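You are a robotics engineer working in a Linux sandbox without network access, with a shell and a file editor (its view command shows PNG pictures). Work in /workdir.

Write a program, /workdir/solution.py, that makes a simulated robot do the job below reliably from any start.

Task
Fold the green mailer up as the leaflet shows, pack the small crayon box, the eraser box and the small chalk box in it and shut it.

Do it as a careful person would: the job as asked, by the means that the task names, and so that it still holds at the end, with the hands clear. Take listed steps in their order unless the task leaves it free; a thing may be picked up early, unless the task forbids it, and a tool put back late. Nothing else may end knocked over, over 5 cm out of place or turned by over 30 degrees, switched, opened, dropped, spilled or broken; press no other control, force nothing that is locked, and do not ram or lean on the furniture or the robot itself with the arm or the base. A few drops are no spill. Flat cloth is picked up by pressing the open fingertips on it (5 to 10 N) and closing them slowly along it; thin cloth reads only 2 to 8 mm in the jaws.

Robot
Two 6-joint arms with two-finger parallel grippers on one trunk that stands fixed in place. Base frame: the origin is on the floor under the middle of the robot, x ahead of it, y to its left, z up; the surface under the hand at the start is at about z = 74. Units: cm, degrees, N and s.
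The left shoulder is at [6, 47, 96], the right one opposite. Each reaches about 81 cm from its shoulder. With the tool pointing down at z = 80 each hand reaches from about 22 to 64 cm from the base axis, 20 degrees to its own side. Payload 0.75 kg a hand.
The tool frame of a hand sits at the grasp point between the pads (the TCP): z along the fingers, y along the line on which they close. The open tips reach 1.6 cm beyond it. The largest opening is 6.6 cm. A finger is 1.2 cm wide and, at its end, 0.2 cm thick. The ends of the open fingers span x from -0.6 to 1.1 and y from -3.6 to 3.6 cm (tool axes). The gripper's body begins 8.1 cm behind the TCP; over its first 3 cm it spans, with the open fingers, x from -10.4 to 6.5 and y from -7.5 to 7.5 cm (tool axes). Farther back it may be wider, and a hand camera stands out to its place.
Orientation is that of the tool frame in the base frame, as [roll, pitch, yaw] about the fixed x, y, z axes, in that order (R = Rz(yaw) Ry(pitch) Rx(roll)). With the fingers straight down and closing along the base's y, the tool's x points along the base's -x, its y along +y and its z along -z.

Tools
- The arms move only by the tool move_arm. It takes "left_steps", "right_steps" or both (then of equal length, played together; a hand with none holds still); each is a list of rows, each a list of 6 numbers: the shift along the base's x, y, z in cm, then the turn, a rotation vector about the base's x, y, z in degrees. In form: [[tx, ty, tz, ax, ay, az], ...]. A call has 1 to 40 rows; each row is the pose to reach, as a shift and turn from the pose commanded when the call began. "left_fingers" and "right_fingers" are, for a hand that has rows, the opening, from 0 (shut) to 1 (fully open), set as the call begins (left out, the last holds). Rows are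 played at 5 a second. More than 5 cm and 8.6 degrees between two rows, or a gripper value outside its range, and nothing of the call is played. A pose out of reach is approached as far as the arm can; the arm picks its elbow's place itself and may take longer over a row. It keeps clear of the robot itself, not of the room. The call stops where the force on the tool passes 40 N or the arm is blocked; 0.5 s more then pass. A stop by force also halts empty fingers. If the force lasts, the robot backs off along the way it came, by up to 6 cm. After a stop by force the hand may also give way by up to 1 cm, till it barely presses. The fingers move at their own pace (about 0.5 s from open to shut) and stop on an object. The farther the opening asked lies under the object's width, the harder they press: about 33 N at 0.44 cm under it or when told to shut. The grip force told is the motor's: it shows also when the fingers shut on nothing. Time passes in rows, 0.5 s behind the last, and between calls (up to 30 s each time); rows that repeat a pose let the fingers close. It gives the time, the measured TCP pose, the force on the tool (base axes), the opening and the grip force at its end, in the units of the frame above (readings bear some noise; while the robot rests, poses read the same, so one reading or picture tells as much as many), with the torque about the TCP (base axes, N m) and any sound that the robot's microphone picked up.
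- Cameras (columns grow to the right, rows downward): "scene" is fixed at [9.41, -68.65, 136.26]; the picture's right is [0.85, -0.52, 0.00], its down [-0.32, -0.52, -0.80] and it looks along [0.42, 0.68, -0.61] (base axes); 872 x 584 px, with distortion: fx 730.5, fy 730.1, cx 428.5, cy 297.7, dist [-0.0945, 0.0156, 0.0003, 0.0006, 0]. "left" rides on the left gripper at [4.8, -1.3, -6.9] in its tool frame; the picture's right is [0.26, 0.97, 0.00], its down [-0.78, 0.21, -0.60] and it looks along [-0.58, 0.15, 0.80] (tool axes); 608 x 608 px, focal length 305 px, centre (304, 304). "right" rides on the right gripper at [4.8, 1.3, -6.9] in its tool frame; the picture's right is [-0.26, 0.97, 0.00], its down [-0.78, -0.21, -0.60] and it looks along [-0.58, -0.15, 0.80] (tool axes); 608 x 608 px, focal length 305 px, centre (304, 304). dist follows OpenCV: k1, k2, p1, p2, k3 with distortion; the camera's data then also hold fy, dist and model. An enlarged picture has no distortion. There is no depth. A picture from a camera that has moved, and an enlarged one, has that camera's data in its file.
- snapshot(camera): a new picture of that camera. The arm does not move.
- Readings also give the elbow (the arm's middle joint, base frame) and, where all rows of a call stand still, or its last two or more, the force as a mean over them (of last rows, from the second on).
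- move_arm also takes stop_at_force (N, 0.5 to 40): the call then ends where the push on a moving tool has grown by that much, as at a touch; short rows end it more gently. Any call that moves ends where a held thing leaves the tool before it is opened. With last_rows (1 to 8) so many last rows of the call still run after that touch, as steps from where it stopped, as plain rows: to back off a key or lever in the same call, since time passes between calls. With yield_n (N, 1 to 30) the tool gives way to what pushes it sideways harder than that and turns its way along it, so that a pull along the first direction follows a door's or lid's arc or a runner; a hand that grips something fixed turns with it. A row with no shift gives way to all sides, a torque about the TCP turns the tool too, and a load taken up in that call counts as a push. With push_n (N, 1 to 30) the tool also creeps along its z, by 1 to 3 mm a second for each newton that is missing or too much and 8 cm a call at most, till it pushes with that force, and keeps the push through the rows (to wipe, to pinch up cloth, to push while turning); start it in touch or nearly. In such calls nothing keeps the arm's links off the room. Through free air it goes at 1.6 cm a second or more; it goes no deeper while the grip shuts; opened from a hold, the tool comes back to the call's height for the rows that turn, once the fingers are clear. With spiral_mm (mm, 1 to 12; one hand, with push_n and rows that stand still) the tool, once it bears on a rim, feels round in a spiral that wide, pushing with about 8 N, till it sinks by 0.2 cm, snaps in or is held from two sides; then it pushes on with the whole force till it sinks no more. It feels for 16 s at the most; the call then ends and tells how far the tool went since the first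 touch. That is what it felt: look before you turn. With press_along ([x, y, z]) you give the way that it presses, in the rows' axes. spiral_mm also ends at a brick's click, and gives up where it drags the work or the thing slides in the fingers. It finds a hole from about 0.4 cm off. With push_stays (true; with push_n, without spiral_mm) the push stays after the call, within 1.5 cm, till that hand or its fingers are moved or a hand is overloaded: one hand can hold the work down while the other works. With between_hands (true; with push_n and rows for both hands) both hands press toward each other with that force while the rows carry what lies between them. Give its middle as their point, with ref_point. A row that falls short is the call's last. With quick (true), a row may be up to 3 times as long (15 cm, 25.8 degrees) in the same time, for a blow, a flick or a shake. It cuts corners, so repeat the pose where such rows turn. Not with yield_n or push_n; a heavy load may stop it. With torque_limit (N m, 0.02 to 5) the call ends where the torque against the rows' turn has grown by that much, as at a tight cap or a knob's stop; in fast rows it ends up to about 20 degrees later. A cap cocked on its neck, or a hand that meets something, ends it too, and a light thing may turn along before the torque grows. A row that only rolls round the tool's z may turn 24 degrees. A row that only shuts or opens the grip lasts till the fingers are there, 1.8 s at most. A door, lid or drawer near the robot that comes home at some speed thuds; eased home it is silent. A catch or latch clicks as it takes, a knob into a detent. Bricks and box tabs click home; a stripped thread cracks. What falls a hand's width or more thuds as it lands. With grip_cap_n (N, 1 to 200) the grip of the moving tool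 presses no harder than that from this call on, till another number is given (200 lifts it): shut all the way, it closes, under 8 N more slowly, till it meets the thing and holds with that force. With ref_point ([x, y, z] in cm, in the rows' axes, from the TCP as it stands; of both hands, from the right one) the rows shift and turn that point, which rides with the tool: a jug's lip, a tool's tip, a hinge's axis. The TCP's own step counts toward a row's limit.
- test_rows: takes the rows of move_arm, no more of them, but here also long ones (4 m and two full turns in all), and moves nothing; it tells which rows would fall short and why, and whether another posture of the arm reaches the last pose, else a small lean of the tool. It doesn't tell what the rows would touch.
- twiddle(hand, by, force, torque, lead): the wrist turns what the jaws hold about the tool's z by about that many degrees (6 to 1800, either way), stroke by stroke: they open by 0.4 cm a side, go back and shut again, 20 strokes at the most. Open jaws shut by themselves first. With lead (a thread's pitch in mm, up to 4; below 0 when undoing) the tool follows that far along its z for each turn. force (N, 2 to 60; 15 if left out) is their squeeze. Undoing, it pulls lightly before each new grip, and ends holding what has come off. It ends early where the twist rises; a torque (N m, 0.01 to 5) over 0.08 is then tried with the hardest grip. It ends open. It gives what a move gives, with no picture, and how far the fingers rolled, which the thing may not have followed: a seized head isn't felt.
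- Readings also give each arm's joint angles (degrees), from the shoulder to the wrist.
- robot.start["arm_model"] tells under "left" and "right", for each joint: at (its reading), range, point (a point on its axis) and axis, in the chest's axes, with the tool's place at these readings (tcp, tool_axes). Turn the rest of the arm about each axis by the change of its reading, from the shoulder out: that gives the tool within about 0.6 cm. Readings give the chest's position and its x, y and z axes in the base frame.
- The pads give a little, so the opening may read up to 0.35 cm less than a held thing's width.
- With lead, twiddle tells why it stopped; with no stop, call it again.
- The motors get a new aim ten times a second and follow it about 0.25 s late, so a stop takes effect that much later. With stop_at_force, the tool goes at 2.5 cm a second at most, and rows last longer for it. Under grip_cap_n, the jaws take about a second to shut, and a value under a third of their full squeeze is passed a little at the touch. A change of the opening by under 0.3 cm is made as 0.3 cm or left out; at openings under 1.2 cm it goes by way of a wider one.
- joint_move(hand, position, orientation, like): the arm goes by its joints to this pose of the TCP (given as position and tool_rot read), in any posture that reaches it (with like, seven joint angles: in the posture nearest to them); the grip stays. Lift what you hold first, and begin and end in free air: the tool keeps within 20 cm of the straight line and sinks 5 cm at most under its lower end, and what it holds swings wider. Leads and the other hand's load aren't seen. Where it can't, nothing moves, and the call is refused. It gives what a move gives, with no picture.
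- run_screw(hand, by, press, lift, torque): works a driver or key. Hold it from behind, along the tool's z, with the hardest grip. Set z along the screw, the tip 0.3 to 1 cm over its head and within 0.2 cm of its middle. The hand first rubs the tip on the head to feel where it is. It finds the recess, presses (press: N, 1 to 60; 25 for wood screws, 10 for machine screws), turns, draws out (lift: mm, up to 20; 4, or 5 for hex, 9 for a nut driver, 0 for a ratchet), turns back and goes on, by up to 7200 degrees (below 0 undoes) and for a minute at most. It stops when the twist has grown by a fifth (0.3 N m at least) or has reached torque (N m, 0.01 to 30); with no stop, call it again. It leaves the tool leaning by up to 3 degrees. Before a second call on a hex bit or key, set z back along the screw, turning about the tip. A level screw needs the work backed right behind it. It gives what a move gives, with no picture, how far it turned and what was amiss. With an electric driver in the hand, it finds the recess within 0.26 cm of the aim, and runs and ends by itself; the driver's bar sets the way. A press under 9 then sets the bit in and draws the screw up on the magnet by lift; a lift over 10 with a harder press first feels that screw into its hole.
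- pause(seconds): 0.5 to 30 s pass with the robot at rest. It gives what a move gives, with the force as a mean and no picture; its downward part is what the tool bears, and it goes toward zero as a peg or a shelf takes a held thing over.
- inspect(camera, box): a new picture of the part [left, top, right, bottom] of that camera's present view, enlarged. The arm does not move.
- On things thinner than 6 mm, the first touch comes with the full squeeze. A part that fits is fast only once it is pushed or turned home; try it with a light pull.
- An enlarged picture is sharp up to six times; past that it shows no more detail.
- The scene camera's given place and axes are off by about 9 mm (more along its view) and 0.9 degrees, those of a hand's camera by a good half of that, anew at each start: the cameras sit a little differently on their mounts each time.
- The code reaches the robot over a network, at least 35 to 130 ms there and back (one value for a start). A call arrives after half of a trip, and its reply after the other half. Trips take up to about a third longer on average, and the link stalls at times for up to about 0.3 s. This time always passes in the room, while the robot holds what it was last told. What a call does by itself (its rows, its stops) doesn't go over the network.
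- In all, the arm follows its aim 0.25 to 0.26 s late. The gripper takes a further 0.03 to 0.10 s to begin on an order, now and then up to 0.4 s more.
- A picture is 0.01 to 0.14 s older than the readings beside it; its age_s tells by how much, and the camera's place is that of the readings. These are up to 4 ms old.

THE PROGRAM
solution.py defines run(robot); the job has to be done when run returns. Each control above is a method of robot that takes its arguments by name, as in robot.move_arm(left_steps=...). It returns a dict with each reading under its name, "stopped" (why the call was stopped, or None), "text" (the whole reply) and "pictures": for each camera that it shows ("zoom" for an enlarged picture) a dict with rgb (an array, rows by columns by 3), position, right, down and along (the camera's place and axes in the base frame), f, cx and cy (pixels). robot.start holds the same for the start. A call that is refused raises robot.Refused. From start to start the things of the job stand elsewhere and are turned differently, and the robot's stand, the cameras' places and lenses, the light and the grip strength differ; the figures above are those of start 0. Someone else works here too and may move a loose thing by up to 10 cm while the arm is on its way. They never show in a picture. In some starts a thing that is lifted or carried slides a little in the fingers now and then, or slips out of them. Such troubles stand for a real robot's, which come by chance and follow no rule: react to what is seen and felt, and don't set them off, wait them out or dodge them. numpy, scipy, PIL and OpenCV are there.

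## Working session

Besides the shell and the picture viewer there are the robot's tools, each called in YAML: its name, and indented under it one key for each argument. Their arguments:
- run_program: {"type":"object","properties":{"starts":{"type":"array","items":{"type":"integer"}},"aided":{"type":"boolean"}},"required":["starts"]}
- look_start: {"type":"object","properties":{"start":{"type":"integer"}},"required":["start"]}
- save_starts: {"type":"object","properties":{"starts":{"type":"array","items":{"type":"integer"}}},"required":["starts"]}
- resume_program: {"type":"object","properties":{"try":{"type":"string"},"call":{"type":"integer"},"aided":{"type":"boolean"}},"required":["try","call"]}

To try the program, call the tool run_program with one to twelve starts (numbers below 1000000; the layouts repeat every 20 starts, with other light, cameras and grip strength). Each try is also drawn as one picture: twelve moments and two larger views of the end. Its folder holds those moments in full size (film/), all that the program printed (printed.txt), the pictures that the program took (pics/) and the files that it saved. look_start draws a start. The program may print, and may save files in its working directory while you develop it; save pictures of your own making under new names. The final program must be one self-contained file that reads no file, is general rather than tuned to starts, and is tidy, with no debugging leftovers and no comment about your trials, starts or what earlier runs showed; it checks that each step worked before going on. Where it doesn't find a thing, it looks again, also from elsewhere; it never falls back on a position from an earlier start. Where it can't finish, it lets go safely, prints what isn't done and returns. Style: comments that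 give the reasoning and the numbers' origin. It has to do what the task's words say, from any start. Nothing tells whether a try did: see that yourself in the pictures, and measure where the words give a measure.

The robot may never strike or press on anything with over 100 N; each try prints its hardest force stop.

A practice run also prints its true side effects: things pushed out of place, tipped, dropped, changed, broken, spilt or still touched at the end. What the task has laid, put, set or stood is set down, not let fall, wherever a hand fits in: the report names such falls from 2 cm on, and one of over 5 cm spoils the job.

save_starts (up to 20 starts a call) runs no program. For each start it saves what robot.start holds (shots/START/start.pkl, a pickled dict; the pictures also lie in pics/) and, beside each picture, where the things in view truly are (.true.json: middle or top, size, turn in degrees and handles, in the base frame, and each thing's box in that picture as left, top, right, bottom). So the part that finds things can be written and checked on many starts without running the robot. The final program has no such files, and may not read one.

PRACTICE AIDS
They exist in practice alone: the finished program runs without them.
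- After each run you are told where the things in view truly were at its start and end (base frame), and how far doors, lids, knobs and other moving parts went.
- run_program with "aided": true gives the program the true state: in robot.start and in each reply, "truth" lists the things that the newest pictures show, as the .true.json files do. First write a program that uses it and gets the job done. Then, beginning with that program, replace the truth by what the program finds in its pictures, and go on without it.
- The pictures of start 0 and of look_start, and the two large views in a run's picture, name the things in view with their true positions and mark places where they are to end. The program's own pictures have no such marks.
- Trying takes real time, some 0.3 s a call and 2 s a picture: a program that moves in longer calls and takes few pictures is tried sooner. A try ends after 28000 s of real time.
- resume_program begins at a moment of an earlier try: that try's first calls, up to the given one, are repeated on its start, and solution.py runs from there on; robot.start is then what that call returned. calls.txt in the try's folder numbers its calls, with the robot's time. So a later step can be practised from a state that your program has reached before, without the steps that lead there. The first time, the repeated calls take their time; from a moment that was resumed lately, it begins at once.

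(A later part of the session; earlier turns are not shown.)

run_program:
  starts: [1,3,7,9,11,12,13,19]
  aided: true

```text
start 1: the program ran to its end; ended at 1077 s after 568 calls; force stops 1, the hardest at 54 N; side effects: none; picture: runs/068_start1/film.png
truly, at the start (base frame, cm): green mailer middle [39.0, -4.9, 74.1], turned -78.0 degrees; small crayon box middle [35.2, 31.2, 75.2], turned 69.0 degrees; green mailer inside top [39.3, -4.9, 74.3], turned -78.0 degrees; eraser box middle [43.1, 27.6, 75.2], turned 69.0 degrees; small chalk box middle [50.4, 24.3, 75.2], turned 69.0 degrees; green mailer front wall middle [31.1, -6.7, 74.1], turned to 0.0 degrees (shut 90.0, open 0.0); green mailer left front ear middle [28.8, 4.3, 74.1], turned to -0.0 degrees (shut 90.0, open 0.0); green mailer right front ear middle [33.7, -17.6, 74.1], turned to -0.0 degrees (shut 90.0, open 0.0); green mailer left outer wall middle [36.3, 7.0, 74.1], turned to -0.0 degrees (shut 90.0, open 0.0); green mailer left wall top middle [35.6, 10.2, 74.1], turned to -0.0 degrees (shut 90.0, open 0.0); supply tray middle [43.1, 27.6, 74.5], turned 66.0 degrees; green mailer right outer wall middle [41.6, -16.9, 74.1], turned to -0.0 degrees (shut 90.0, open 0.0); green mailer back wall middle [46.8, -3.2, 74.1], turned to -0.0 degrees (shut 90.0, open 0.0); green mailer left inner wall middle [34.9, 13.3, 74.1], turned to -0.0 degrees (shut 90.0, open 0.0); green mailer right wall top middle [42.3, -20.1, 74.1], turned to -0.0 degrees (shut 90.0, open 0.0); green mailer left back ear middle [44.2, 7.7, 74.1], turned to 0.0 degrees (shut 90.0, open 0.0)
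truly, at the end (base frame, cm): green mailer middle [32.2, -20.2, 74.1], turned -85.0 degrees; small crayon box middle [35.2, 31.2, 75.2], turned 69.0 degrees; green mailer inside top [32.6, -20.2, 74.3], turned -85.0 degrees; eraser box middle [43.1, 27.6, 75.2], turned 69.0 degrees; small chalk box middle [50.4, 24.3, 75.2], turned 69.0 degrees; green mailer left lid wing middle [38.2, -9.4, 84.8], turned to 0.3 degrees (shut 90.0, open 0.0); green mailer tuck flap middle [39.9, -19.6, 92.3], turned to 0.0 degrees (shut 90.0, open 0.0); green mailer lid middle [39.0, -19.6, 84.8], turned to 3.7 degrees (shut 90.0, open 0.0); green mailer right lid wing middle [39.8, -29.9, 84.8], turned to 0.1 degrees (shut 90.0, open 0.0); green mailer left back ear middle [35.0, -10.4, 77.3], turned to 75.8 degrees (shut 90.0, open 0.0); green mailer right inner wall middle [33.1, -30.8, 80.6], turned to 74.3 degrees (shut 90.0, open 0.0); green mailer right wall top middle [33.2, -33.2, 79.0], turned to 28.2 degrees (shut 90.0, open 0.0); green mailer left front ear middle [28.2, -11.0, 77.1], turned to 77.3 degrees (shut 90.0, open 0.0); green mailer left wall top middle [31.0, -4.8, 74.3], turned to 0.5 degrees (shut 90.0, open 0.0); green mailer left inner wall middle [30.7, -1.6, 74.5], turned to 0.6 degrees (shut 90.0, open 0.0); green mailer left outer wall middle [31.2, -8.0, 74.2], turned to 1.6 degrees (shut 90.0, open 0.0)
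truly, parts that move: green mailer front wall turns from 90 (shut) to 0 (open) degrees: 0 at the start, 0 to 142.7 on the way, 84.9 at the end; green mailer left front ear turns from 90 (shut) to 0 (open) degrees: -0 at the start, -13 to 134.8 on the way, 77.3 at the end; green mailer right front ear turns from 90 (shut) to 0 (open) degrees: -0 at the start, -13 to 132.2 on the way, 81.7 at the end; green mailer left outer wall turns from 90 (shut) to 0 (open) degrees: -0 at the start, -0.1 to 9.3 on the way, 1.6 at the end; green mailer left wall top turns from 90 (shut) to 0 (open) degrees: -0 at the start, -0 to 0.9 on the way, 0.5 at the end; green mailer right outer wall turns from 90 (shut) to 0 (open) degrees: -0 at the start, -0 to 90.7 on the way, 51.4 at the end; green mailer back wall turns from 90 (shut) to 0 (open) degrees: -0 at the start, -0.1 to 138.9 on the way, 81.3 at the end; green mailer left inner wall turns from 90 (shut) to 0 (open) degrees: -0 at the start, -0.1 to 1 on the way, 0.6 at the end
Trouble at 'roll the right side wall': stopped in row 3 (right hand): the force on the tool passed its limit at 54 N (the readings are from after the stop); the commanded pose is now the measured one
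Trouble at 'roll the right side wall': the right side wall does not click home
Trouble at 'roll the right side wall': the right side wall does not click home
Trouble at 'roll the right side wall': the right side wall does not click home
Not done: roll the right side wall; roll the left side wall; pack the eraser box; pack the chalk box; pack the crayon box; leave the wings room beside the boxes; fold the left wing in; fold the right wing in; fold the tuck; shut the lid

start 3: the program ran to its end; ended at 970 s after 497 calls; force stops 0; side effects: none; picture: runs/068_start3/film.png
truly, at the start (base frame, cm): green mailer middle [36.9, -20.0, 74.1], turned -102.0 degrees; small crayon box middle [51.8, 23.3, 75.2], turned -27.0 degrees; green mailer inside top [37.3, -20.1, 74.3], turned -102.0 degrees; eraser box middle [47.4, 15.9, 75.2], turned -27.0 degrees; small chalk box middle [43.4, 8.9, 75.2], turned -27.0 degrees; supply tray middle [47.4, 15.9, 74.5], turned -30.0 degrees; green mailer front wall middle [29.1, -18.4, 74.1], turned to 0.0 degrees (shut 90.0, open 0.0); green mailer left front ear middle [31.4, -7.5, 74.1], turned to -0.0 degrees (shut 90.0, open 0.0); green mailer left outer wall middle [39.4, -8.0, 74.1], turned to -0.0 degrees (shut 90.0, open 0.0); green mailer left wall top middle [40.0, -4.9, 74.1], turned to -0.0 degrees (shut 90.0, open 0.0); green mailer left inner wall middle [40.7, -1.8, 74.1], turned to -0.0 degrees (shut 90.0, open 0.0); green mailer left back ear middle [46.9, -10.6, 74.1], turned to 0.0 degrees (shut 90.0, open 0.0); green mailer back wall middle [44.9, -21.7, 74.1], turned to -0.0 degrees (shut 90.0, open 0.0); green mailer right front ear middle [27.0, -29.5, 74.1], turned to -0.0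 degrees (shut 90.0, open 0.0); green mailer right outer wall middle [34.5, -32.0, 74.1], turned to -0.0 degrees (shut 90.0, open 0.0); green mailer right back ear middle [42.5, -32.6, 74.1], turned to 0.0 degrees (shut 90.0, open 0.0)
truly, at the end (base frame, cm): eraser box middle [34.0, -14.6, 75.1], turned 17.0 degrees; green mailer left wall top middle [30.1, -1.6, 79.9], turned to 93.6 degrees (shut 90.0, open 0.0); green mailer right wall top middle [35.7, -18.8, 79.9], turned to 92.3 degrees (shut 90.0, open 0.0); green mailer left outer wall middle [30.0, -1.3, 77.1], turned to 89.5 degrees (shut 90.0, open 0.0); green mailer right outer wall middle [35.8, -19.1, 77.1], turned to 89.5 degrees (shut 90.0, open 0.0); green mailer left inner wall middle [30.3, -2.0, 77.1], turned to 85.7 degrees (shut 90.0, open 0.0); green mailer right inner wall middle [35.6, -18.4, 77.1], turned to 87.0 degrees (shut 90.0, open 0.0); green mailer right front ear middle [32.9, -19.7, 76.9], turned to 89.4 degrees (shut 90.0, open 0.0); green mailer left front ear middle [27.3, -2.5, 76.9], turned to 89.4 degrees (shut 90.0, open 0.0); green mailer right lid wing middle [35.5, -17.8, 77.6], turned to 95.6 degrees (shut 90.0, open 0.0); green mailer left lid wing middle [30.6, -2.7, 77.6], turned to 98.8 degrees (shut 90.0, open 0.0); green mailer lid middle [33.0, -10.2, 79.7], turned to 91.4 degrees (shut 90.0, open 0.0); green mailer back wall middle [37.8, -8.6, 77.1], turned to 91.2 degrees (shut 90.0, open 0.0); green mailer tuck flap middle [28.3, -11.7, 76.9], turned to 88.1 degrees (shut 90.0, open 0.0); green mailer front wall middle [28.0, -11.8, 77.0], turned to 89.2 degrees (shut 90.0, open 0.0); supply tray middle [47.4, 16.0, 74.5], turned -30.0 degrees
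truly, parts that move: green mailer front wall turns from 90 (shut) to 0 (open) degrees: 0 at the start, 0 to 143.1 on the way, 89.2 at the end; green mailer left front ear turns from 90 (shut) to 0 (open) degrees: -0 at the start, -13.8 to 129.7 on the way, 89.4 at the end; green mailer left outer wall turns from 90 (shut) to 0 (open) degrees: -0 at the start, -0 to 90.5 on the way, 89.5 at the end; green mailer left wall top turns from 90 (shut) to 0 (open) degrees: -0 at the start, -0 to 99.3 on the way, 93.6 at the end; green mailer left inner wall turns from 90 (shut) to 0 (open) degrees: -0 at the start, -0.1 to 110.7 on the way, 85.7 at the end; green mailer left back ear turns from 90 (shut) to 0 (open) degrees: 0 at the start, -1.1 to 130.3 on the way, 89.5 at the end; green mailer back wall turns from 90 (shut) to 0 (open) degrees: -0 at the start, -0 to 138.1 on the way, 91.2 at the end; green mailer right front ear turns from 90 (shut) to 0 (open) degrees: -0 at the start, -13.8 to 137.2 on the way, 89.4 at the end

start 7: the program ran to its end; ended at 961 s after 462 calls; force stops 0; side effects: none; picture: runs/068_start7/film.png
truly, at the start (base frame, cm): green mailer middle [29.5, -10.8, 74.1], turned -86.0 degrees; small crayon box middle [32.8, 33.5, 75.2], turned 20.0 degrees; green mailer inside top [29.9, -10.7, 74.3], turned -86.0 degrees; eraser box middle [35.3, 25.3, 75.2], turned 20.0 degrees; small chalk box middle [37.7, 17.7, 75.2], turned 20.0 degrees; green mailer left back ear middle [36.7, 0.9, 74.1], turned to 0.0 degrees (shut 90.0, open 0.0); green mailer back wall middle [37.6, -10.3, 74.1], turned to -0.0 degrees (shut 90.0, open 0.0); green mailer left outer wall middle [28.8, 1.5, 74.1], turned to -0.0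 degrees (shut 90.0, open 0.0); green mailer left wall top middle [28.6, 4.7, 74.1], turned to -0.0 degrees (shut 90.0, open 0.0); green mailer left lid wing middle [44.8, 0.5, 74.1], turned to 0.0 degrees (shut 90.0, open 0.0); green mailer lid middle [45.4, -9.8, 74.1], turned to -0.0 degrees (shut 90.0, open 0.0); green mailer left inner wall middle [28.4, 7.8, 74.1], turned to -0.0 degrees (shut 90.0, open 0.0); green mailer left front ear middle [20.9, 0.0, 74.1], turned to -0.0 degrees (shut 90.0, open 0.0); green mailer front wall middle [21.5, -11.3, 74.1], turned to 0.0 degrees (shut 90.0, open 0.0); green mailer right back ear middle [38.1, -21.5, 74.1], turned to 0.0 degrees (shut 90.0, open 0.0); supply tray middle [35.3, 25.3, 74.5], turned 17.0 degrees
truly, at the end (base frame, cm): green mailer middle [33.6, -9.9, 74.1], turned -73.0 degrees; green mailer right wall top middle [36.3, -18.5, 80.0], turned to 88.4 degrees (shut 90.0, open 0.0); green mailer left wall top middle [30.9, -1.3, 79.9], turned to 93.8 degrees (shut 90.0, open 0.0); green mailer right outer wall middle [36.4, -18.9, 77.1], turned to 89.5 degrees (shut 90.0, open 0.0); green mailer left outer wall middle [30.8, -1.0, 77.1], turned to 89.5 degrees (shut 90.0, open 0.0); green mailer right inner wall middle [36.2, -18.2, 77.2], turned to 90.9 degrees (shut 90.0, open 0.0); green mailer right lid wing middle [36.1, -17.6, 77.6], turned to 92.7 degrees (shut 90.0, open 0.0); green mailer left inner wall middle [31.0, -1.7, 77.1], turned to 85.5 degrees (shut 90.0, open 0.0); green mailer left lid wing middle [31.3, -2.4, 77.6], turned to 97.9 degrees (shut 90.0, open 0.0); supply tray middle [35.3, 25.3, 74.5], turned 17.0 degrees; green mailer lid middle [33.6, -9.9, 79.7], turned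 to 91.4 degrees (shut 90.0, open 0.0); green mailer front wall middle [28.6, -11.5, 77.0], turned to 89.2 degrees (shut 90.0, open 0.0); green mailer back wall middle [38.4, -8.4, 77.1], turned to 91.2 degrees (shut 90.0, open 0.0); day cup middle [48.0, -50.3, 75.5], turned -90.0 degrees; day cup middle [41.0, -52.4, 75.5], turned -90.0 degrees; timer battery middle [56.0, -51.7, 76.9], turned -90.0 degrees
truly, parts that move: green mailer left back ear turns from 90 (shut) to 0 (open) degrees: 0 at the start, -1.2 to 131.9 on the way, 89.5 at the end; green mailer back wall turns from 90 (shut) to 0 (open) degrees: -0 at the start, -0 to 139 on the way, 91.2 at the end; green mailer left outer wall turns from 90 (shut) to 0 (open) degrees: -0 at the start, -0 to 90.5 on the way, 89.5 at the end; green mailer left wall top turns from 90 (shut) to 0 (open) degrees: -0 at the start, -0 to 99.4 on the way, 93.8 at the end; green mailer left lid wing turns from 90 (shut) to 0 (open) degrees: 0 at the start, 0 to 165.6 on the way, 97.9 at the end; green mailer lid turns from 90 (shut) to 0 (open) degrees: -0 at the start, -3.3 to 91.4 on the way, 91.4 at the end; green mailer left inner wall turns from 90 (shut) to 0 (open) degrees: -0 at the start, -0.1 to 109.6 on the way, 85.5 at the end; green mailer left front ear turns from 90 (shut) to 0 (open) degrees: -0 at the start, -9.9 to 132.5 on the way, 89.4 at the end

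start 9: the program ran to its end; ended at 1145 s after 566 calls; force stops 1, the hardest at 57 N; side effects: none; picture: runs/068_start9/film.png
truly, at the start (base frame, cm): green mailer middle [41.2, -10.5, 74.1], turned -123.0 degrees; small crayon box middle [38.6, 18.8, 75.2], turned 101.0 degrees; green mailer inside top [41.6, -10.8, 74.3], turned -123.0 degrees; eraser box middle [47.1, 19.9, 75.2], turned 101.0 degrees; small chalk box middle [55.0, 21.0, 75.2], turned 101.0 degrees; green mailer front wall middle [34.5, -6.1, 74.1], turned to 0.0 degrees (shut 90.0, open 0.0); green mailer right front ear middle [28.4, -15.6, 74.1], turned to -0.0 degrees (shut 90.0, open 0.0); green mailer right outer wall middle [34.5, -20.8, 74.1], turned to -0.0 degrees (shut 90.0, open 0.0); green mailer right wall top middle [32.7, -23.5, 74.1], turned to -0.0 degrees (shut 90.0, open 0.0); green mailer left front ear middle [40.8, 3.2, 74.1], turned to -0.0 degrees (shut 90.0, open 0.0); green mailer back wall middle [48.0, -15.0, 74.1], turned to -0.0 degrees (shut 90.0, open 0.0); green mailer right inner wall middle [31.0, -26.1, 74.1], turned to -0.0 degrees (shut 90.0, open 0.0); green mailer right back ear middle [41.6, -24.3, 74.1], turned to 0.0 degrees (shut 90.0, open 0.0); green mailer left outer wall middle [48.0, -0.3, 74.1], turned to -0.0 degrees (shut 90.0, open 0.0); green mailer left wall top middle [49.8, 2.4, 74.1], turned to -0.0 degrees (shut 90.0, open 0.0); green mailer left back ear middle [54.0, -5.5, 74.1], turned to 0.0 degrees (shut 90.0, open 0.0)
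truly, at the end (base frame, cm): green mailer middle [33.2, -11.2, 74.1], turned -74.0 degrees; green mailer right wall top middle [35.7, -19.9, 79.9], turned to 92.1 degrees (shut 90.0, open 0.0); green mailer left wall top middle [30.7, -2.6, 79.9], turned to 93.6 degrees (shut 90.0, open 0.0); green mailer right outer wall middle [35.8, -20.2, 77.1], turned to 89.5 degrees (shut 90.0, open 0.0); green mailer left outer wall middle [30.6, -2.2, 77.1], turned to 89.5 degrees (shut 90.0, open 0.0); green mailer right inner wall middle [35.6, -19.5, 77.1], turned to 87.1 degrees (shut 90.0, open 0.0); green mailer right front ear middle [32.9, -20.7, 76.9], turned to 89.4 degrees (shut 90.0, open 0.0); green mailer right lid wing middle [35.5, -18.9, 77.6], turned to 96.4 degrees (shut 90.0, open 0.0); green mailer left inner wall middle [30.8, -2.9, 77.1], turned to 85.7 degrees (shut 90.0, open 0.0); green mailer left lid wing middle [31.1, -3.5, 77.6], turned to 95.4 degrees (shut 90.0, open 0.0); green mailer lid middle [33.3, -11.2, 79.7], turned to 91.4 degrees (shut 90.0, open 0.0); green mailer back wall middle [38.1, -9.8, 77.1], turned to 91.2 degrees (shut 90.0, open 0.0); green mailer tuck flap middle [28.5, -12.6, 76.9], turned to 88.2 degrees (shut 90.0, open 0.0); green mailer front wall middle [28.2, -12.7, 77.0], turned to 89.2 degrees (shut 90.0, open 0.0); supply tray middle [47.1, 19.9, 74.5], turned 98.0 degrees; day cup middle [56.0, -52.4, 75.5], turned -90.0 degrees
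truly, parts that move: green mailer front wall turns from 90 (shut) to 0 (open) degrees: 0 at the start, 0 to 143 on the way, 89.2 at the end; green mailer right front ear turns from 90 (shut) to 0 (open) degrees: -0 at the start, -13.7 to 144 on the way, 89.4 at the end; green mailer right outer wall turns from 90 (shut) to 0 (open) degrees: -0 at the start, -0.1 to 90.5 on the way, 89.5 at the end; green mailer right wall top turns from 90 (shut) to 0 (open) degrees: -0 at the start, -0 to 93.5 on the way, 92.1 at the end; green mailer left front ear turns from 90 (shut) to 0 (open) degrees: -0 at the start, -13.7 to 131.9 on the way, 89.4 at the end; green mailer back wall turns from 90 (shut) to 0 (open) degrees: -0 at the start, -0.1 to 138.9 on the way, 91.2 at the end; green mailer right inner wall turns from 90 (shut) to 0 (open) degrees: -0 at the start, -0 to 112 on the way, 87.1 at the end; green mailer right back ear turns from 90 (shut) to 0 (open) degrees: 0 at the start, -21.5 to 137.5 on the way, 89.4 at the end
Trouble at 'roll the right side wall': stopped in row 6 (right hand): the force on the tool passed its limit at 57 N (the readings are from after the stop); the commanded pose is now the measured one

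start 11: the program ran to its end; ended at 1171 s after 589 calls; force stops 0; side effects: none; picture: runs/068_start11/film.png
truly, at the start (base frame, cm): green mailer middle [37.8, -23.2, 74.1], turned -115.0 degrees; small crayon box middle [33.3, 10.4, 75.2], turned 107.0 degrees; green mailer inside top [38.2, -23.4, 74.3], turned -115.0 degrees; eraser box middle [41.7, 12.5, 75.2], turned 107.0 degrees; small chalk box middle [49.4, 14.5, 75.2], turned 107.0 degrees; supply tray middle [41.7, 12.5, 74.5], turned 104.0 degrees; green mailer front wall middle [30.5, -19.9, 74.1], turned to 0.0 degrees (shut 90.0, open 0.0); green mailer left front ear middle [35.3, -9.7, 74.1], turned to -0.0 degrees (shut 90.0, open 0.0); green mailer left outer wall middle [42.9, -12.1, 74.1], turned to -0.0 degrees (shut 90.0, open 0.0); green mailer left wall top middle [44.3, -9.2, 74.1], turned to -0.0 degrees (shut 90.0, open 0.0); green mailer left inner wall middle [45.6, -6.3, 74.1], turned to -0.0 degrees (shut 90.0, open 0.0); green mailer right front ear middle [25.9, -30.1, 74.1], turned to -0.0 degrees (shut 90.0, open 0.0); green mailer back wall middle [45.1, -26.6, 74.1], turned to -0.0 degrees (shut 90.0, open 0.0); green mailer left back ear middle [49.7, -16.3, 74.1], turned to 0.0 degrees (shut 90.0, open 0.0); green mailer right outer wall middle [32.7, -34.4, 74.1], turned to -0.0 degrees (shut 90.0, open 0.0); green mailer right wall top middle [31.3, -37.3, 74.1], turned to -0.0 degrees (shut 90.0, open 0.0)
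truly, at the end (base frame, cm): green mailer middle [33.9, -10.5, 74.1], turned -73.0 degrees; green mailer right wall top middle [36.6, -19.1, 79.9], turned to 92.6 degrees (shut 90.0, open 0.0); green mailer left wall top middle [31.2, -1.9, 79.9], turned to 93.4 degrees (shut 90.0, open 0.0); green mailer right outer wall middle [36.7, -19.4, 77.1], turned to 89.5 degrees (shut 90.0, open 0.0); green mailer left outer wall middle [31.1, -1.6, 77.1], turned to 89.5 degrees (shut 90.0, open 0.0); green mailer right inner wall middle [36.5, -18.7, 77.1], turned to 86.7 degrees (shut 90.0, open 0.0); green mailer right front ear middle [33.8, -20.0, 76.9], turned to 89.4 degrees (shut 90.0, open 0.0); green mailer right lid wing middle [36.4, -18.2, 77.6], turned to 93.4 degrees (shut 90.0, open 0.0); green mailer left inner wall middle [31.3, -2.2, 77.1], turned to 85.9 degrees (shut 90.0, open 0.0); green mailer left front ear middle [28.4, -2.8, 76.9], turned to 89.4 degrees (shut 90.0, open 0.0); green mailer left lid wing middle [31.6, -2.9, 77.6], turned to 97.4 degrees (shut 90.0, open 0.0); supply tray middle [41.6, 12.7, 74.5], turned 103.0 degrees; green mailer lid middle [33.9, -10.5, 79.7], turned to 91.5 degrees (shut 90.0, open 0.0); green mailer tuck flap middle [29.2, -11.9, 76.9], turned to 88.0 degrees (shut 90.0, open 0.0); green mailer front wall middle [28.9, -12.0, 77.0], turned to 89.2 degrees (shut 90.0, open 0.0); green mailer back wall middle [38.7, -9.0, 77.1], turned to 91.1 degrees (shut 90.0, open 0.0)
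truly, parts that move: green mailer front wall turns from 90 (shut) to 0 (open) degrees: 0 at the start, 0 to 143 on the way, 89.2 at the end; green mailer left front ear turns from 90 (shut) to 0 (open) degrees: -0 at the start, -13.6 to 134 on the way, 89.4 at the end; green mailer left outer wall turns from 90 (shut) to 0 (open) degrees: -0 at the start, -0 to 90.5 on the way, 89.5 at the end; green mailer left wall top turns from 90 (shut) to 0 (open) degrees: -0 at the start, -0.1 to 99.4 on the way, 93.4 at the end; green mailer left inner wall turns from 90 (shut) to 0 (open) degrees: -0 at the start, -0 to 112 on the way, 85.9 at the end; green mailer right front ear turns from 90 (shut) to 0 (open) degrees: -0 at the start, -13.6 to 139 on the way, 89.4 at the end; green mailer back wall turns from 90 (shut) to 0 (open) degrees: -0 at the start, -0 to 139.5 on the way, 91.1 at the end; green mailer left back ear turns from 90 (shut) to 0 (open) degrees: 0 at the start, -1.1 to 133 on the way, 89.5 at the end
Trouble at 'pack the eraser box': the eraser box is not where it was
Trouble at 'pack the eraser box': the eraser box is not where it was

start 12: the program ran to its end; ended at 764 s after 430 calls; force stops 4, the hardest at 59 N; side effects: none; picture: runs/068_start12/film.png
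truly, at the start (base frame, cm): green mailer middle [31.9, -16.0, 74.1], turned -134.0 degrees; small crayon box middle [36.8, 21.9, 75.2], turned 74.0 degrees; green mailer inside top [32.2, -16.3, 74.3], turned -134.0 degrees; eraser box middle [44.9, 19.0, 75.2], turned 74.0 degrees; small chalk box middle [52.4, 16.4, 75.2], turned 74.0 degrees; green mailer front wall middle [26.1, -10.4, 74.1], turned to 0.0 degrees (shut 90.0, open 0.0); green mailer back wall middle [37.7, -21.5, 74.1], turned to -0.0 degrees (shut 90.0, open 0.0); green mailer left outer wall middle [40.3, -7.1, 74.1], turned to -0.0 degrees (shut 90.0, open 0.0); green mailer left front ear middle [33.9, -2.4, 74.1], turned to -0.0 degrees (shut 90.0, open 0.0); green mailer left back ear middle [45.4, -13.3, 74.1], turned to 0.0 degrees (shut 90.0, open 0.0); green mailer left wall top middle [42.6, -4.8, 74.1], turned to -0.0 degrees (shut 90.0, open 0.0); supply tray middle [44.9, 19.0, 74.5], turned 71.0 degrees; green mailer right outer wall middle [23.4, -24.8, 74.1], turned to -0.0 degrees (shut 90.0, open 0.0); green mailer right back ear middle [29.8, -29.6, 74.1], turned to 0.0 degrees (shut 90.0, open 0.0); green mailer left inner wall middle [44.7, -2.5, 74.1], turned to -0.0 degrees (shut 90.0, open 0.0); green mailer lid middle [43.4, -27.0, 74.1], turned to -0.0 degrees (shut 90.0, open 0.0)
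truly, at the end (base frame, cm): green mailer middle [32.1, -19.8, 74.1], turned -85.0 degrees; small crayon box middle [36.8, 21.9, 75.2], turned 74.0 degrees; green mailer inside top [32.5, -19.8, 74.3], turned -85.0 degrees; small chalk box middle [52.4, 16.4, 75.2], turned 74.0 degrees; green mailer left lid wing middle [38.2, -9.0, 84.8], turned to 0.4 degrees (shut 90.0, open 0.0); green mailer tuck flap middle [40.3, -19.1, 92.2], turned to -0.0 degrees (shut 90.0, open 0.0); green mailer right lid wing middle [40.0, -29.5, 84.8], turned to -0.4 degrees (shut 90.0, open 0.0); green mailer right inner wall middle [33.0, -30.5, 80.7], turned to 68.5 degrees (shut 90.0, open 0.0); green mailer lid middle [39.1, -19.2, 84.8], turned to 0.9 degrees (shut 90.0, open 0.0); green mailer right wall top middle [33.2, -32.8, 79.0], turned to 31.2 degrees (shut 90.0, open 0.0); green mailer left back ear middle [34.8, -10.0, 77.3], turned to 76.8 degrees (shut 90.0, open 0.0); green mailer right front ear middle [29.6, -29.3, 77.2], turned to 82.1 degrees (shut 90.0, open 0.0); green mailer right back ear middle [36.4, -28.9, 77.3], turned to 77.9 degrees (shut 90.0, open 0.0); green mailer right outer wall middle [33.0, -31.0, 76.4], turned to 50.4 degrees (shut 90.0, open 0.0); green mailer left front ear middle [28.0, -10.6, 77.2], turned to 77.3 degrees (shut 90.0, open 0.0); green mailer front wall middle [26.6, -20.3, 77.0], turned to 82.4 degrees (shut 90.0, open 0.0)
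truly, parts that move: green mailer front wall turns from 90 (shut) to 0 (open) degrees: 0 at the start, 0 to 141.9 on the way, 82.4 at the end; green mailer back wall turns from 90 (shut) to 0 (open) degrees: -0 at the start, -0 to 139.8 on the way, 81.9 at the end; green mailer left outer wall turns from 90 (shut) to 0 (open) degrees: -0 at the start, -0 to 8.8 on the way, 0.5 at the end; green mailer left front ear turns from 90 (shut) to 0 (open) degrees: -0 at the start, -11.3 to 134 on the way, 77.3 at the end; green mailer left back ear turns from 90 (shut) to 0 (open) degrees: 0 at the start, -7.6 to 133.1 on the way, 76.8 at the end; green mailer left wall top turns from 90 (shut) to 0 (open) degrees: -0 at the start, -0.2 to 0.5 on the way, 0.2 at the end; green mailer right outer wall turns from 90 (shut) to 0 (open) degrees: -0 at the start, -0.1 to 90.4 on the way, 50.4 at the end; green mailer right back ear turns from 90 (shut) to 0 (open) degrees: 0 at the start, -20.9 to 132.5 on the way, 77.9 at the end
Trouble at 'fold the front wall up': the fingers missed the card
Trouble at 'roll the right side wall': stopped in row 6 (right hand): the force on the tool passed its limit at 54 N (the readings are from after the stop); the commanded pose is now the measured one
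Trouble at 'roll the right side wall': stopped in row 6 (right hand): the force on the tool passed its limit at 59 N (the readings are from after the stop); the commanded pose is now the measured one
Trouble at 'roll the right side wall': stopped in row 5 (right hand): the force on the tool passed its limit at 52 N (the readings are from after the stop); the commanded pose is now the measured one
Trouble at 'roll the right side wall': stopped in row 5 (right hand): the force on the tool passed its limit at 47 N (the readings are from after the stop); the commanded pose is now the measured one
Not done: roll the right side wall; roll the left side wall; pack the eraser box; pack the chalk box; pack the crayon box; leave the wings room beside the boxes; fold the left wing in; fold the right wing in; fold the tuck; shut the lid

start 13: the program ran to its end; ended at 1333 s after 689 calls; force stops 1, the hardest at 40 N; side effects: none; picture: runs/068_start13/film.png
truly, at the start (base frame, cm): green mailer middle [31.6, -14.7, 74.1], turned -111.0 degrees; small crayon box middle [39.5, 16.8, 75.2], turned 119.0 degrees; green mailer inside top [32.0, -14.9, 74.3], turned -111.0 degrees; eraser box middle [47.3, 20.6, 75.2], turned 119.0 degrees; small chalk box middle [54.5, 24.1, 75.2], turned 119.0 degrees; green mailer back wall middle [39.2, -17.6, 74.1], turned to -0.0 degrees (shut 90.0, open 0.0); green mailer front wall middle [24.1, -11.9, 74.1], turned to 0.0 degrees (shut 90.0, open 0.0); green mailer left outer wall middle [36.0, -3.3, 74.1], turned to -0.0 degrees (shut 90.0, open 0.0); green mailer left back ear middle [43.0, -7.0, 74.1], turned to 0.0 degrees (shut 90.0, open 0.0); green mailer left front ear middle [28.2, -1.4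, 74.1], turned to -0.0 degrees (shut 90.0, open 0.0); green mailer left wall top middle [37.1, -0.2, 74.1], turned to -0.0 degrees (shut 90.0, open 0.0); green mailer right outer wall middle [27.3, -26.2, 74.1], turned to -0.0 degrees (shut 90.0, open 0.0); green mailer right back ear middle [35.0, -28.0, 74.1], turned to 0.0 degrees (shut 90.0, open 0.0); green mailer right front ear middle [20.2, -22.4, 74.1], turned to -0.0 degrees (shut 90.0, open 0.0); green mailer lid middle [46.5, -20.4, 74.1], turned to -0.0 degrees (shut 90.0, open 0.0); green mailer left inner wall middle [38.2, 2.7, 74.1], turned to -0.0 degrees (shut 90.0, open 0.0)
truly, at the end (base frame, cm): green mailer middle [33.3, -10.3, 74.1], turned -74.0 degrees; green mailer right wall top middle [35.8, -19.0, 79.9], turned to 92.4 degrees (shut 90.0, open 0.0); green mailer left wall top middle [30.9, -1.6, 79.9], turned to 94.6 degrees (shut 90.0, open 0.0); green mailer right outer wall middle [35.9, -19.3, 77.1], turned to 89.5 degrees (shut 90.0, open 0.0); green mailer left outer wall middle [30.8, -1.3, 77.1], turned to 89.5 degrees (shut 90.0, open 0.0); green mailer right inner wall middle [35.7, -18.6, 77.1], turned to 86.8 degrees (shut 90.0, open 0.0); green mailer left inner wall middle [31.0, -2.0, 77.1], turned to 84.6 degrees (shut 90.0, open 0.0); green mailer right lid wing middle [35.6, -17.9, 77.6], turned to 96.9 degrees (shut 90.0, open 0.0); green mailer left lid wing middle [31.3, -2.6, 77.6], turned to 96.9 degrees (shut 90.0, open 0.0); green mailer lid middle [33.3, -10.3, 79.7], turned to 91.5 degrees (shut 90.0, open 0.0); green mailer back wall middle [38.2, -8.9, 77.1], turned to 91.2 degrees (shut 90.0, open 0.0); green mailer tuck flap middle [28.6, -11.6, 76.9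], turned to 88.1 degrees (shut 90.0, open 0.0); green mailer front wall middle [28.3, -11.7, 77.0], turned to 89.3 degrees (shut 90.0, open 0.0); supply tray middle [47.3, 20.6, 74.5], turned 116.0 degrees; day cup middle [46.0, -57.4, 75.5], turned -90.0 degrees; day cup middle [53.0, -55.3, 75.5], turned -90.0 degrees
truly, parts that move: green mailer back wall turns from 90 (shut) to 0 (open) degrees: -0 at the start, -0.1 to 139.6 on the way, 91.2 at the end; green mailer front wall turns from 90 (shut) to 0 (open) degrees: 0 at the start, 0 to 143.8 on the way, 89.3 at the end; green mailer left outer wall turns from 90 (shut) to 0 (open) degrees: -0 at the start, -0.1 to 90.5 on the way, 89.5 at the end; green mailer left back ear turns from 90 (shut) to 0 (open) degrees: 0 at the start, -1.2 to 133.4 on the way, 89.5 at the end; green mailer left front ear turns from 90 (shut) to 0 (open) degrees: -0 at the start, -15.6 to 135.2 on the way, 89.4 at the end; green mailer left wall top turns from 90 (shut) to 0 (open) degrees: -0 at the start, -108.9 to 113.6 on the way, 94.6 at the end; green mailer right outer wall turns from 90 (shut) to 0 (open) degrees: -0 at the start, -0.1 to 90.5 on the way, 89.5 at the end; green mailer right back ear turns from 90 (shut) to 0 (open) degrees: 0 at the start, -21.3 to 137.3 on the way, 89.4 at the end
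Trouble at 'roll the left side wall': the mailer does not look as it should
Trouble at 'roll the left side wall': the left side wall does not click home
Trouble at 'roll the left side wall': stopped in row 6 (left hand): the force on the tool passed its limit at 40 N (the readings are from after the stop); the commanded pose is now the measured one

start 19: the program ran to its end; ended at 380 s after 244 calls; force stops 0; side effects: none; picture: runs/068_start19/film.png
truly, at the start (base frame, cm): green mailer middle [39.3, -16.8, 74.1], turned 45.0 degrees; small crayon box middle [35.0, 14.8, 75.2], turned 126.0 degrees; green mailer inside top [39.0, -16.6, 74.3], turned 45.0 degrees; eraser box middle [42.2, 19.5, 75.2], turned 126.0 degrees; small chalk box middle [48.9, 23.9, 75.2], turned 126.0 degrees; supply tray middle [42.2, 19.5, 74.5], turned 123.0 degrees; green mailer right lid wing middle [35.3, 1.8, 74.1], turned to 0.0 degrees (shut 90.0, open 0.0); green mailer lid middle [28.0, -5.6, 74.1], turned to -0.0 degrees (shut 90.0, open 0.0); green mailer back wall middle [33.6, -11.1, 74.1], turned to -0.0 degrees (shut 90.0, open 0.0); green mailer left lid wing middle [20.7, -12.8, 74.1], turned to 0.0 degrees (shut 90.0, open 0.0); green mailer right back ear middle [41.7, -3.3, 74.1], turned to 0.0 degrees (shut 90.0, open 0.0); green mailer left back ear middle [25.8, -19.2, 74.1], turned to 0.0 degrees (shut 90.0, open 0.0); green mailer tuck flap middle [22.7, -0.2, 74.1], turned to -0.0 degrees (shut 90.0, open 0.0); green mailer left outer wall middle [30.6, -25.5, 74.1], turned to -0.0 degrees (shut 90.0, open 0.0); green mailer right inner wall middle [52.5, -3.7, 74.1], turned to -0.0 degrees (shut 90.0, open 0.0); green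 mailer left wall top middle [28.3, -27.8, 74.1], turned to -0.0 degrees (shut 90.0, open 0.0)
truly, at the end (base frame, cm): green mailer middle [34.1, -18.2, 74.2], turned -60.0 degrees; small crayon box middle [35.0, 14.8, 75.2], turned 126.0 degrees; green mailer inside top [34.4, -18.0, 74.3], turned -60.0 degrees; eraser box middle [42.2, 19.5, 75.2], turned 126.0 degrees; small chalk box middle [48.9, 23.9, 75.2], turned 126.0 degrees; green mailer right lid wing middle [49.2, -21.5, 82.9], turned to 0.2 degrees (shut 90.0, open 0.0); green mailer right back ear middle [45.5, -24.6, 76.4], turned to 1.9 degrees (shut 90.0, open 0.0); green mailer right inner wall middle [43.3, -34.4, 74.3], turned to -0.0 degrees (shut 90.0, open 0.0); green mailer right wall top middle [41.7, -31.6, 74.2], turned to 0.1 degrees (shut 90.0, open 0.0); green mailer right outer wall middle [40.1, -28.8, 74.2], turned to 0.8 degrees (shut 90.0, open 0.0); green mailer left lid wing middle [38.9, -3.5, 83.0], turned to 0.2 degrees (shut 90.0, open 0.0); green mailer left inner wall middle [24.8, -2.0, 74.2], turned to -0.0 degrees (shut 90.0, open 0.0); green mailer right front ear middle [34.9, -30.7, 76.9], turned to -1.1 degrees (shut 90.0, open 0.0); green mailer left front ear middle [23.7, -11.1, 76.9], turned to -1.1 degrees (shut 90.0, open 0.0); green mailer left wall top middle [26.4, -4.7, 74.2], turned to 0.3 degrees (shut 90.0, open 0.0); green mailer left back ear middle [34.4, -5.1, 76.4], turned to 0.3 degrees (shut 90.0, open 0.0)
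truly, parts that move: green mailer right lid wing turns from 90 (shut) to 0 (open) degrees: 0 at the start, 0 to 0.3 on the way, 0.2 at the end; green mailer lid turns from 90 (shut) to 0 (open) degrees: -0 at the start, -0 to 0.1 on the way, 0.1 at the end; green mailer back wall turns from 90 (shut) to 0 (open) degrees: -0 at the start, -0.1 to 103.2 on the way, 54.2 at the end; green mailer left lid wing turns from 90 (shut) to 0 (open) degrees: 0 at the start, 0 to 0.3 on the way, 0.2 at the end; green mailer right back ear turns from 90 (shut) to 0 (open) degrees: 0 at the start, -7.8 to 53.9 on the way, 1.9 at the end; green mailer left back ear turns from 90 (shut) to 0 (open) degrees: 0 at the start, 0 to 0.3 on the way, 0.3 at the end; green mailer tuck flap turns from 90 (shut) to 0 (open) degrees: -0 at the start, -0 to 0.3 on the way, 0.2 at the end; green mailer left outer wall turns from 90 (shut) to 0 (open) degrees: -0 at the start, -0.3 to 0.2 on the way, -0.3 at the end
Trouble at 'fold the back wall up': the hands keep being stopped on their way
Trouble at 'fold the back wall up': a pose is out of reach
Trouble at 'fold the back wall up': the hands keep being stopped on their way
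Trouble at 'fold the back wall up': a pose is out of reach
The hands may not be clear: the hands keep being stopped on their way
Not done: fold the back wall up; fold the left ears in; fold the right ears in; roll the right side wall; roll the left side wall; pack the eraser box; pack the chalk box; pack the crayon box; leave the wings room beside the boxes; fold the left wing in; fold the right wing in; fold the tuck; shut the lid
```

```bash
cd /workdir; dev/lg 210 068 12 | awk '/STEP 5/{p=1} p' | head -75
```

```text
[293] STEP 5 roll the right side wall
[294] let_go:120 l e[0.1 0 0.2] F[9 3 -2] w0.19 front=88 mailer(32.8,-19.8,74.2,-86,0)
[295] open_and_leave:108 l e[0.3 0.1 0.5] F[-3 -1 0] w3.48 front=83
[301] LOOK hold:129 3 728 0.85 moved [0 0.1] 0 off [0.23 -0.44] -1.3 {}
[303] shut_on_card:113 l e[0.1 0.2 0.1] F[5 4 0] w0.19 
[304] hold:135 l e[0.1 0.5 0.9] F[4 4 2] w0.19 back=89 lid=3
[307] LOOK raise_flap:53 2 439 0.89 moved [-0.2 0] 0 off [0.05 -0.43] 0.0 {}
[308] raise_flap:56 l e[0 0.2 0.4] F[5 3 0] w0.19 | r e[0 0.1 0.1] F[-1 -2 2] w4.97 outerL=9 mailer(32.9,-19.3,75.6,-87,9)
[309] raise_flap:57 r e[0 0 0] F[2 3 -3] w4.97 
[310] raise_flap:60 l e[0.2 0.4 0.9] F[-5 -2 6] w0.19 | r e[-0.1 0.1 0] F[1 3 -3] w4.99 outerR=18 topR=9 innerR=8 mailer(33.0,-19.6,74.1,-87,0)
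[311] raise_flap:61 r e[-0.2 0.3 0.2] F[1 1 3] w4.94 earFR=90 earBR=90 outerR=90 topR=64 innerR=32
[312] raise_flap:62 outerL=1 outerR=50 topR=35 innerR=15
[313] hold:139 l e[0 0.3 0.9] F[-6 -4 6] w0.19 mailer(32.8,-19.8,74.1,-89,0)
[316] LOOK fold_side:141 2 328 0.78 moved [0.1 0] 1 off [0.07 -0.41] -0.1 {'front': (83, 81), 'topR': (40, 35), 'innerR': (7, 15)}
[317] lay_over:83 earFR=79
[318] lay_over:84 r e[-0.2 0.2 0.3] F[-1 -1 5] w6.58 front=79 earFR=89 outerR=84 topR=75 innerR=34
[319] roll_flap:107 r e[-0.2 0.2 0.3] F[2 -2 4] w3.89 earFR=93 outerR=90 innerR=71
[320] roll_flap:108 r e[0 0.2 0.2] F[3 -1 4] w2.66 topR=70 innerR=91
[321] clamp:93 r e[-0.1 0.2 0.3] F[1 -2 15] w0.89 earFR=90 innerR=111
[322] roll_flap:110 r e[-0.1 0.2 0.6] F[3 -3 20] w0.89 
[323] roll_flap:111 r e[-0.3 0.1 0.1] F[-4 2 -3] w2.02 topR=64 innerR=105 mailer(33.3,-19.7,74.2,-89,0)
[324] roll_flap:112 r e[-0.3 0.1 0] F[-4 3 -2] w2.02 
[325] roll_flap:113 r e[0.1 0 0] F[-2 2 0] w0.89 innerR=115
[326] roll_flap:114 r e[0.1 0.3 0.3] F[6 -4 14] w0.86 
[327] roll_flap:115 r e[-0.1 0.2 0.1] F[-1 -1 -3] w3.1 topR=61 innerR=104
[328] roll_flap:116 earFR=79 earBR=86 outerR=51 topR=39 innerR=66
[331] LOOK fold_side:145 2 320 0.92 [222, 295] moved [0 0.4] 0 off [0 -0.41] -0.2 {'front': (83, 81), 'topR': (49, 39), 'innerR': (50, 66)}
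[334] LOOK fold_side:141 2 335 0.94 moved [0 0] 0 off [0.05 -0.38] -0.2 {'front': (83, 81), 'topR': (48, 39), 'innerR': (54, 66)}
[336] lay_over:84 r e[-0.1 0.1 0.1] F[2 -3 2] w6.58 front=86 earFR=99 earBR=88 outerR=78 topR=45 innerR=74
[337] roll_flap:107 r e[-0.2 0 0] F[2 -1 2] w3.89 earFR=89 outerR=87 topR=55 innerR=93
[338] roll_flap:108 r e[0 0 0.1] F[3 -1 0] w2.66 topR=61 innerR=101
[339] clamp:93 r e[-0.1 0.1 0.1] F[-2 2 0] w0.86 outerR=90 topR=66 innerR=114
[340] roll_flap:110 r e[-0.1 0.1 0.5] F[2 -3 22] w0.86 
[341] roll_flap:111 r e[-0.3 0 0] F[-4 2 -2] w1.99 front=83 topR=63 innerR=107 mailer(33.7,-19.6,74.1,-89,0)
[342] roll_flap:112 r e[-0.2 0 0] F[-4 2 -2] w1.99 topR=60
[343] roll_flap:113 r e[0.1 0 0] F[-2 1 0] w0.89 topR=63 innerR=116
[344] roll_flap:114 r e[0.1 0.2 0.4] F[6 -5 17] w0.86 
[345] roll_flap:115 r e[-0.3 0.3 0.1] F[-1 0 -2] w3.07 topR=60 innerR=103
[346] roll_flap:116 earFR=80 outerR=51 topR=39 innerR=69
[349] LOOK fold_side:145 2 310 0.95 [246, 294] moved [0 0.2] 0 off [-0.14 -0.4] -0.1 {'front': (86, 82), 'topR': (43, 39), 'innerR': (46, 69)}
[352] LOOK fold_side:141 2 314 0.94 moved [0 0.1] 0 off [-0.06 -0.37] -0.2 {'front': (86, 82), 'topR': (41, 39), 'innerR': (44, 69)}
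[354] lay_over:84 r e[-0.5 0.1 0.3] F[0 -5 8] w6.58 front=87 earFR=129 outerR=78 innerR=75
[355] STOPPED stopped in row 6 (right hand): the force on the tool passed its limit at 54 N (the readings are from after the stop); the commanded pose is now the measured one
[355] roll_flap:107 r e[0 0 0] F[1 0 4] w4.06 front=92 earFR=142 outerR=88 topR=17 innerR=97 mailer(34.1,-19.7,74.1,-88,0)
[355] TROUBLE stopped in row 6 (right hand): the force on the tool passed its limit at 54 N (the readings are from after the stop); the commanded pose is now the measured one
[356] open_and_leave:108 r e[0 0 0] F[1 -1 5] w4.08 
[357] open_and_leave:109 earFR=82 outerR=51 topR=32 innerR=69
[358] open_and_leave:108 l e[0 0 -0.1] F[-2 -1 -1] w2.5 back=84 earBR=81
[359] open_and_leave:109 front=82 earBR=78 mailer(33.4,-19.2,74.1,-84,0)
[360] LOOK recover:162 1 137 0.96 moved [-0.7 0] 4 off [0.24 -0.27] -1.0 {'front': (86, 82), 'lid': (4, 1), 'tuck': (1, 0), 'earFR': (90, 82), 'earBR': (90, 78), 'topR': (44, 32), 'innerR': (47, 68)}
[364] LOOK recover:164 3 771 0.96 moved [0.2 -0.2] 0 off [0.05 -0.49] -1.0 {'earBR': (88, 78), 'topR': (44, 32), 'innerR': (57, 68)}
[368] LOOK hold:129 3 647 0.87 moved [0 0.1] 0 off [0.15 -0.44] -1.0 {'topR': (44, 32), 'innerR': (56, 68)}
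[369] hold:131 back=80
[370] shut_on_card:113 l e[0 0.2 0.2] F[1 1 2] w0.19 
[371] hold:135 l e[0.2 0.5 0.9] F[4 3 1] w0.19 back=88
[372] hold:139 l e[0.1 0.6 0.8] F[-5 -4 5] w0.19 mailer(33.1,-20.1,74.1,-89,0)
[375] LOOK fold_side:141 2 313 0.78 moved [0.2 0.1] 0 off [0.14 -0.37] -0.3 {'front': (84, 82), 'topR': (43, 32), 'innerR': (56, 68)}
[376] lay_over:83 earBR=84 outerR=48
[377] lay_over:84 r e[0 0.2 0.2] F[3 -4 7] w6.58 front=91 earFR=136 earBR=89 outerR=85 topR=39 innerR=75
[378] STOPPED stopped in row 6 (right hand): the force on the tool passed its limit at 59 N (the readings are from after the stop); the commanded pose is now the measured one
[378] roll_flap:107 r e[0 0 0] F[-1 2 2] w4.1 outerR=90 topR=17 innerR=98
[378] TROUBLE stopped in row 6 (right hand): the force on the tool passed its limit at 59 N (the readings are from after the stop); the commanded pose is now the measured one
[379] open_and_leave:108 r e[0 0 0] F[-1 2 2] w4.1 
[380] open_and_leave:109 earFR=82 earBR=85 outerR=51 topR=31 innerR=69
[381] open_and_leave:108 l e[0.1 -0.1 0] F[1 1 0] w2.5 back=83 earBR=80
[382] open_and_leave:109 front=82 mailer(32.7,-19.8,74.1,-85,0)
[383] LOOK recover:162 1 132 0.99 moved [-0.2 -0.2] 4 off [0.35 -0.45] -0.6 {'front': (84, 82), 'lid': (4, 1), 'tuck': (-18, 0), 'wingL': (-7, 0), 'earBR': (88, 78), 'topR': (43, 31), 'innerR': (56, 68), 'wingR
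[387] LOOK recover:164 3 766 0.95 moved [0 -0.3] 0 off [0.01 -0.43] -0.7 {'earBR': (86, 78), 'topR': (43, 31), 'innerR': (57, 68)}
[391] LOOK hold:129 3 646 0.86 moved [0 0.1] 0 off [0.11 -0.39] -0.7 {'topR': (43, 31), 'innerR': (57, 68)}
[392] hold:131 back=80
[393] shut_on_card:113 l e[0 0 0] F[-5 -3 2] w0.19 
[394] hold:135 l e[0.2 0.4 0.7] F[4 3 -1] w0.19 back=88
[395] hold:139 l e[0.4 -0.1 0.7] F[-6 -5 5] w0.19 mailer(32.2,-20.3,74.2,-90,0)
[398] LOOK fold_side:141 2 319 0.76 moved [0.1 -0.2] 0 off [0.13 -0.34] 0.0 {'front': (83, 82), 'topR': (43, 31), 'innerR': (59, 68)}
[399] lay_over:83 outerR=48
```

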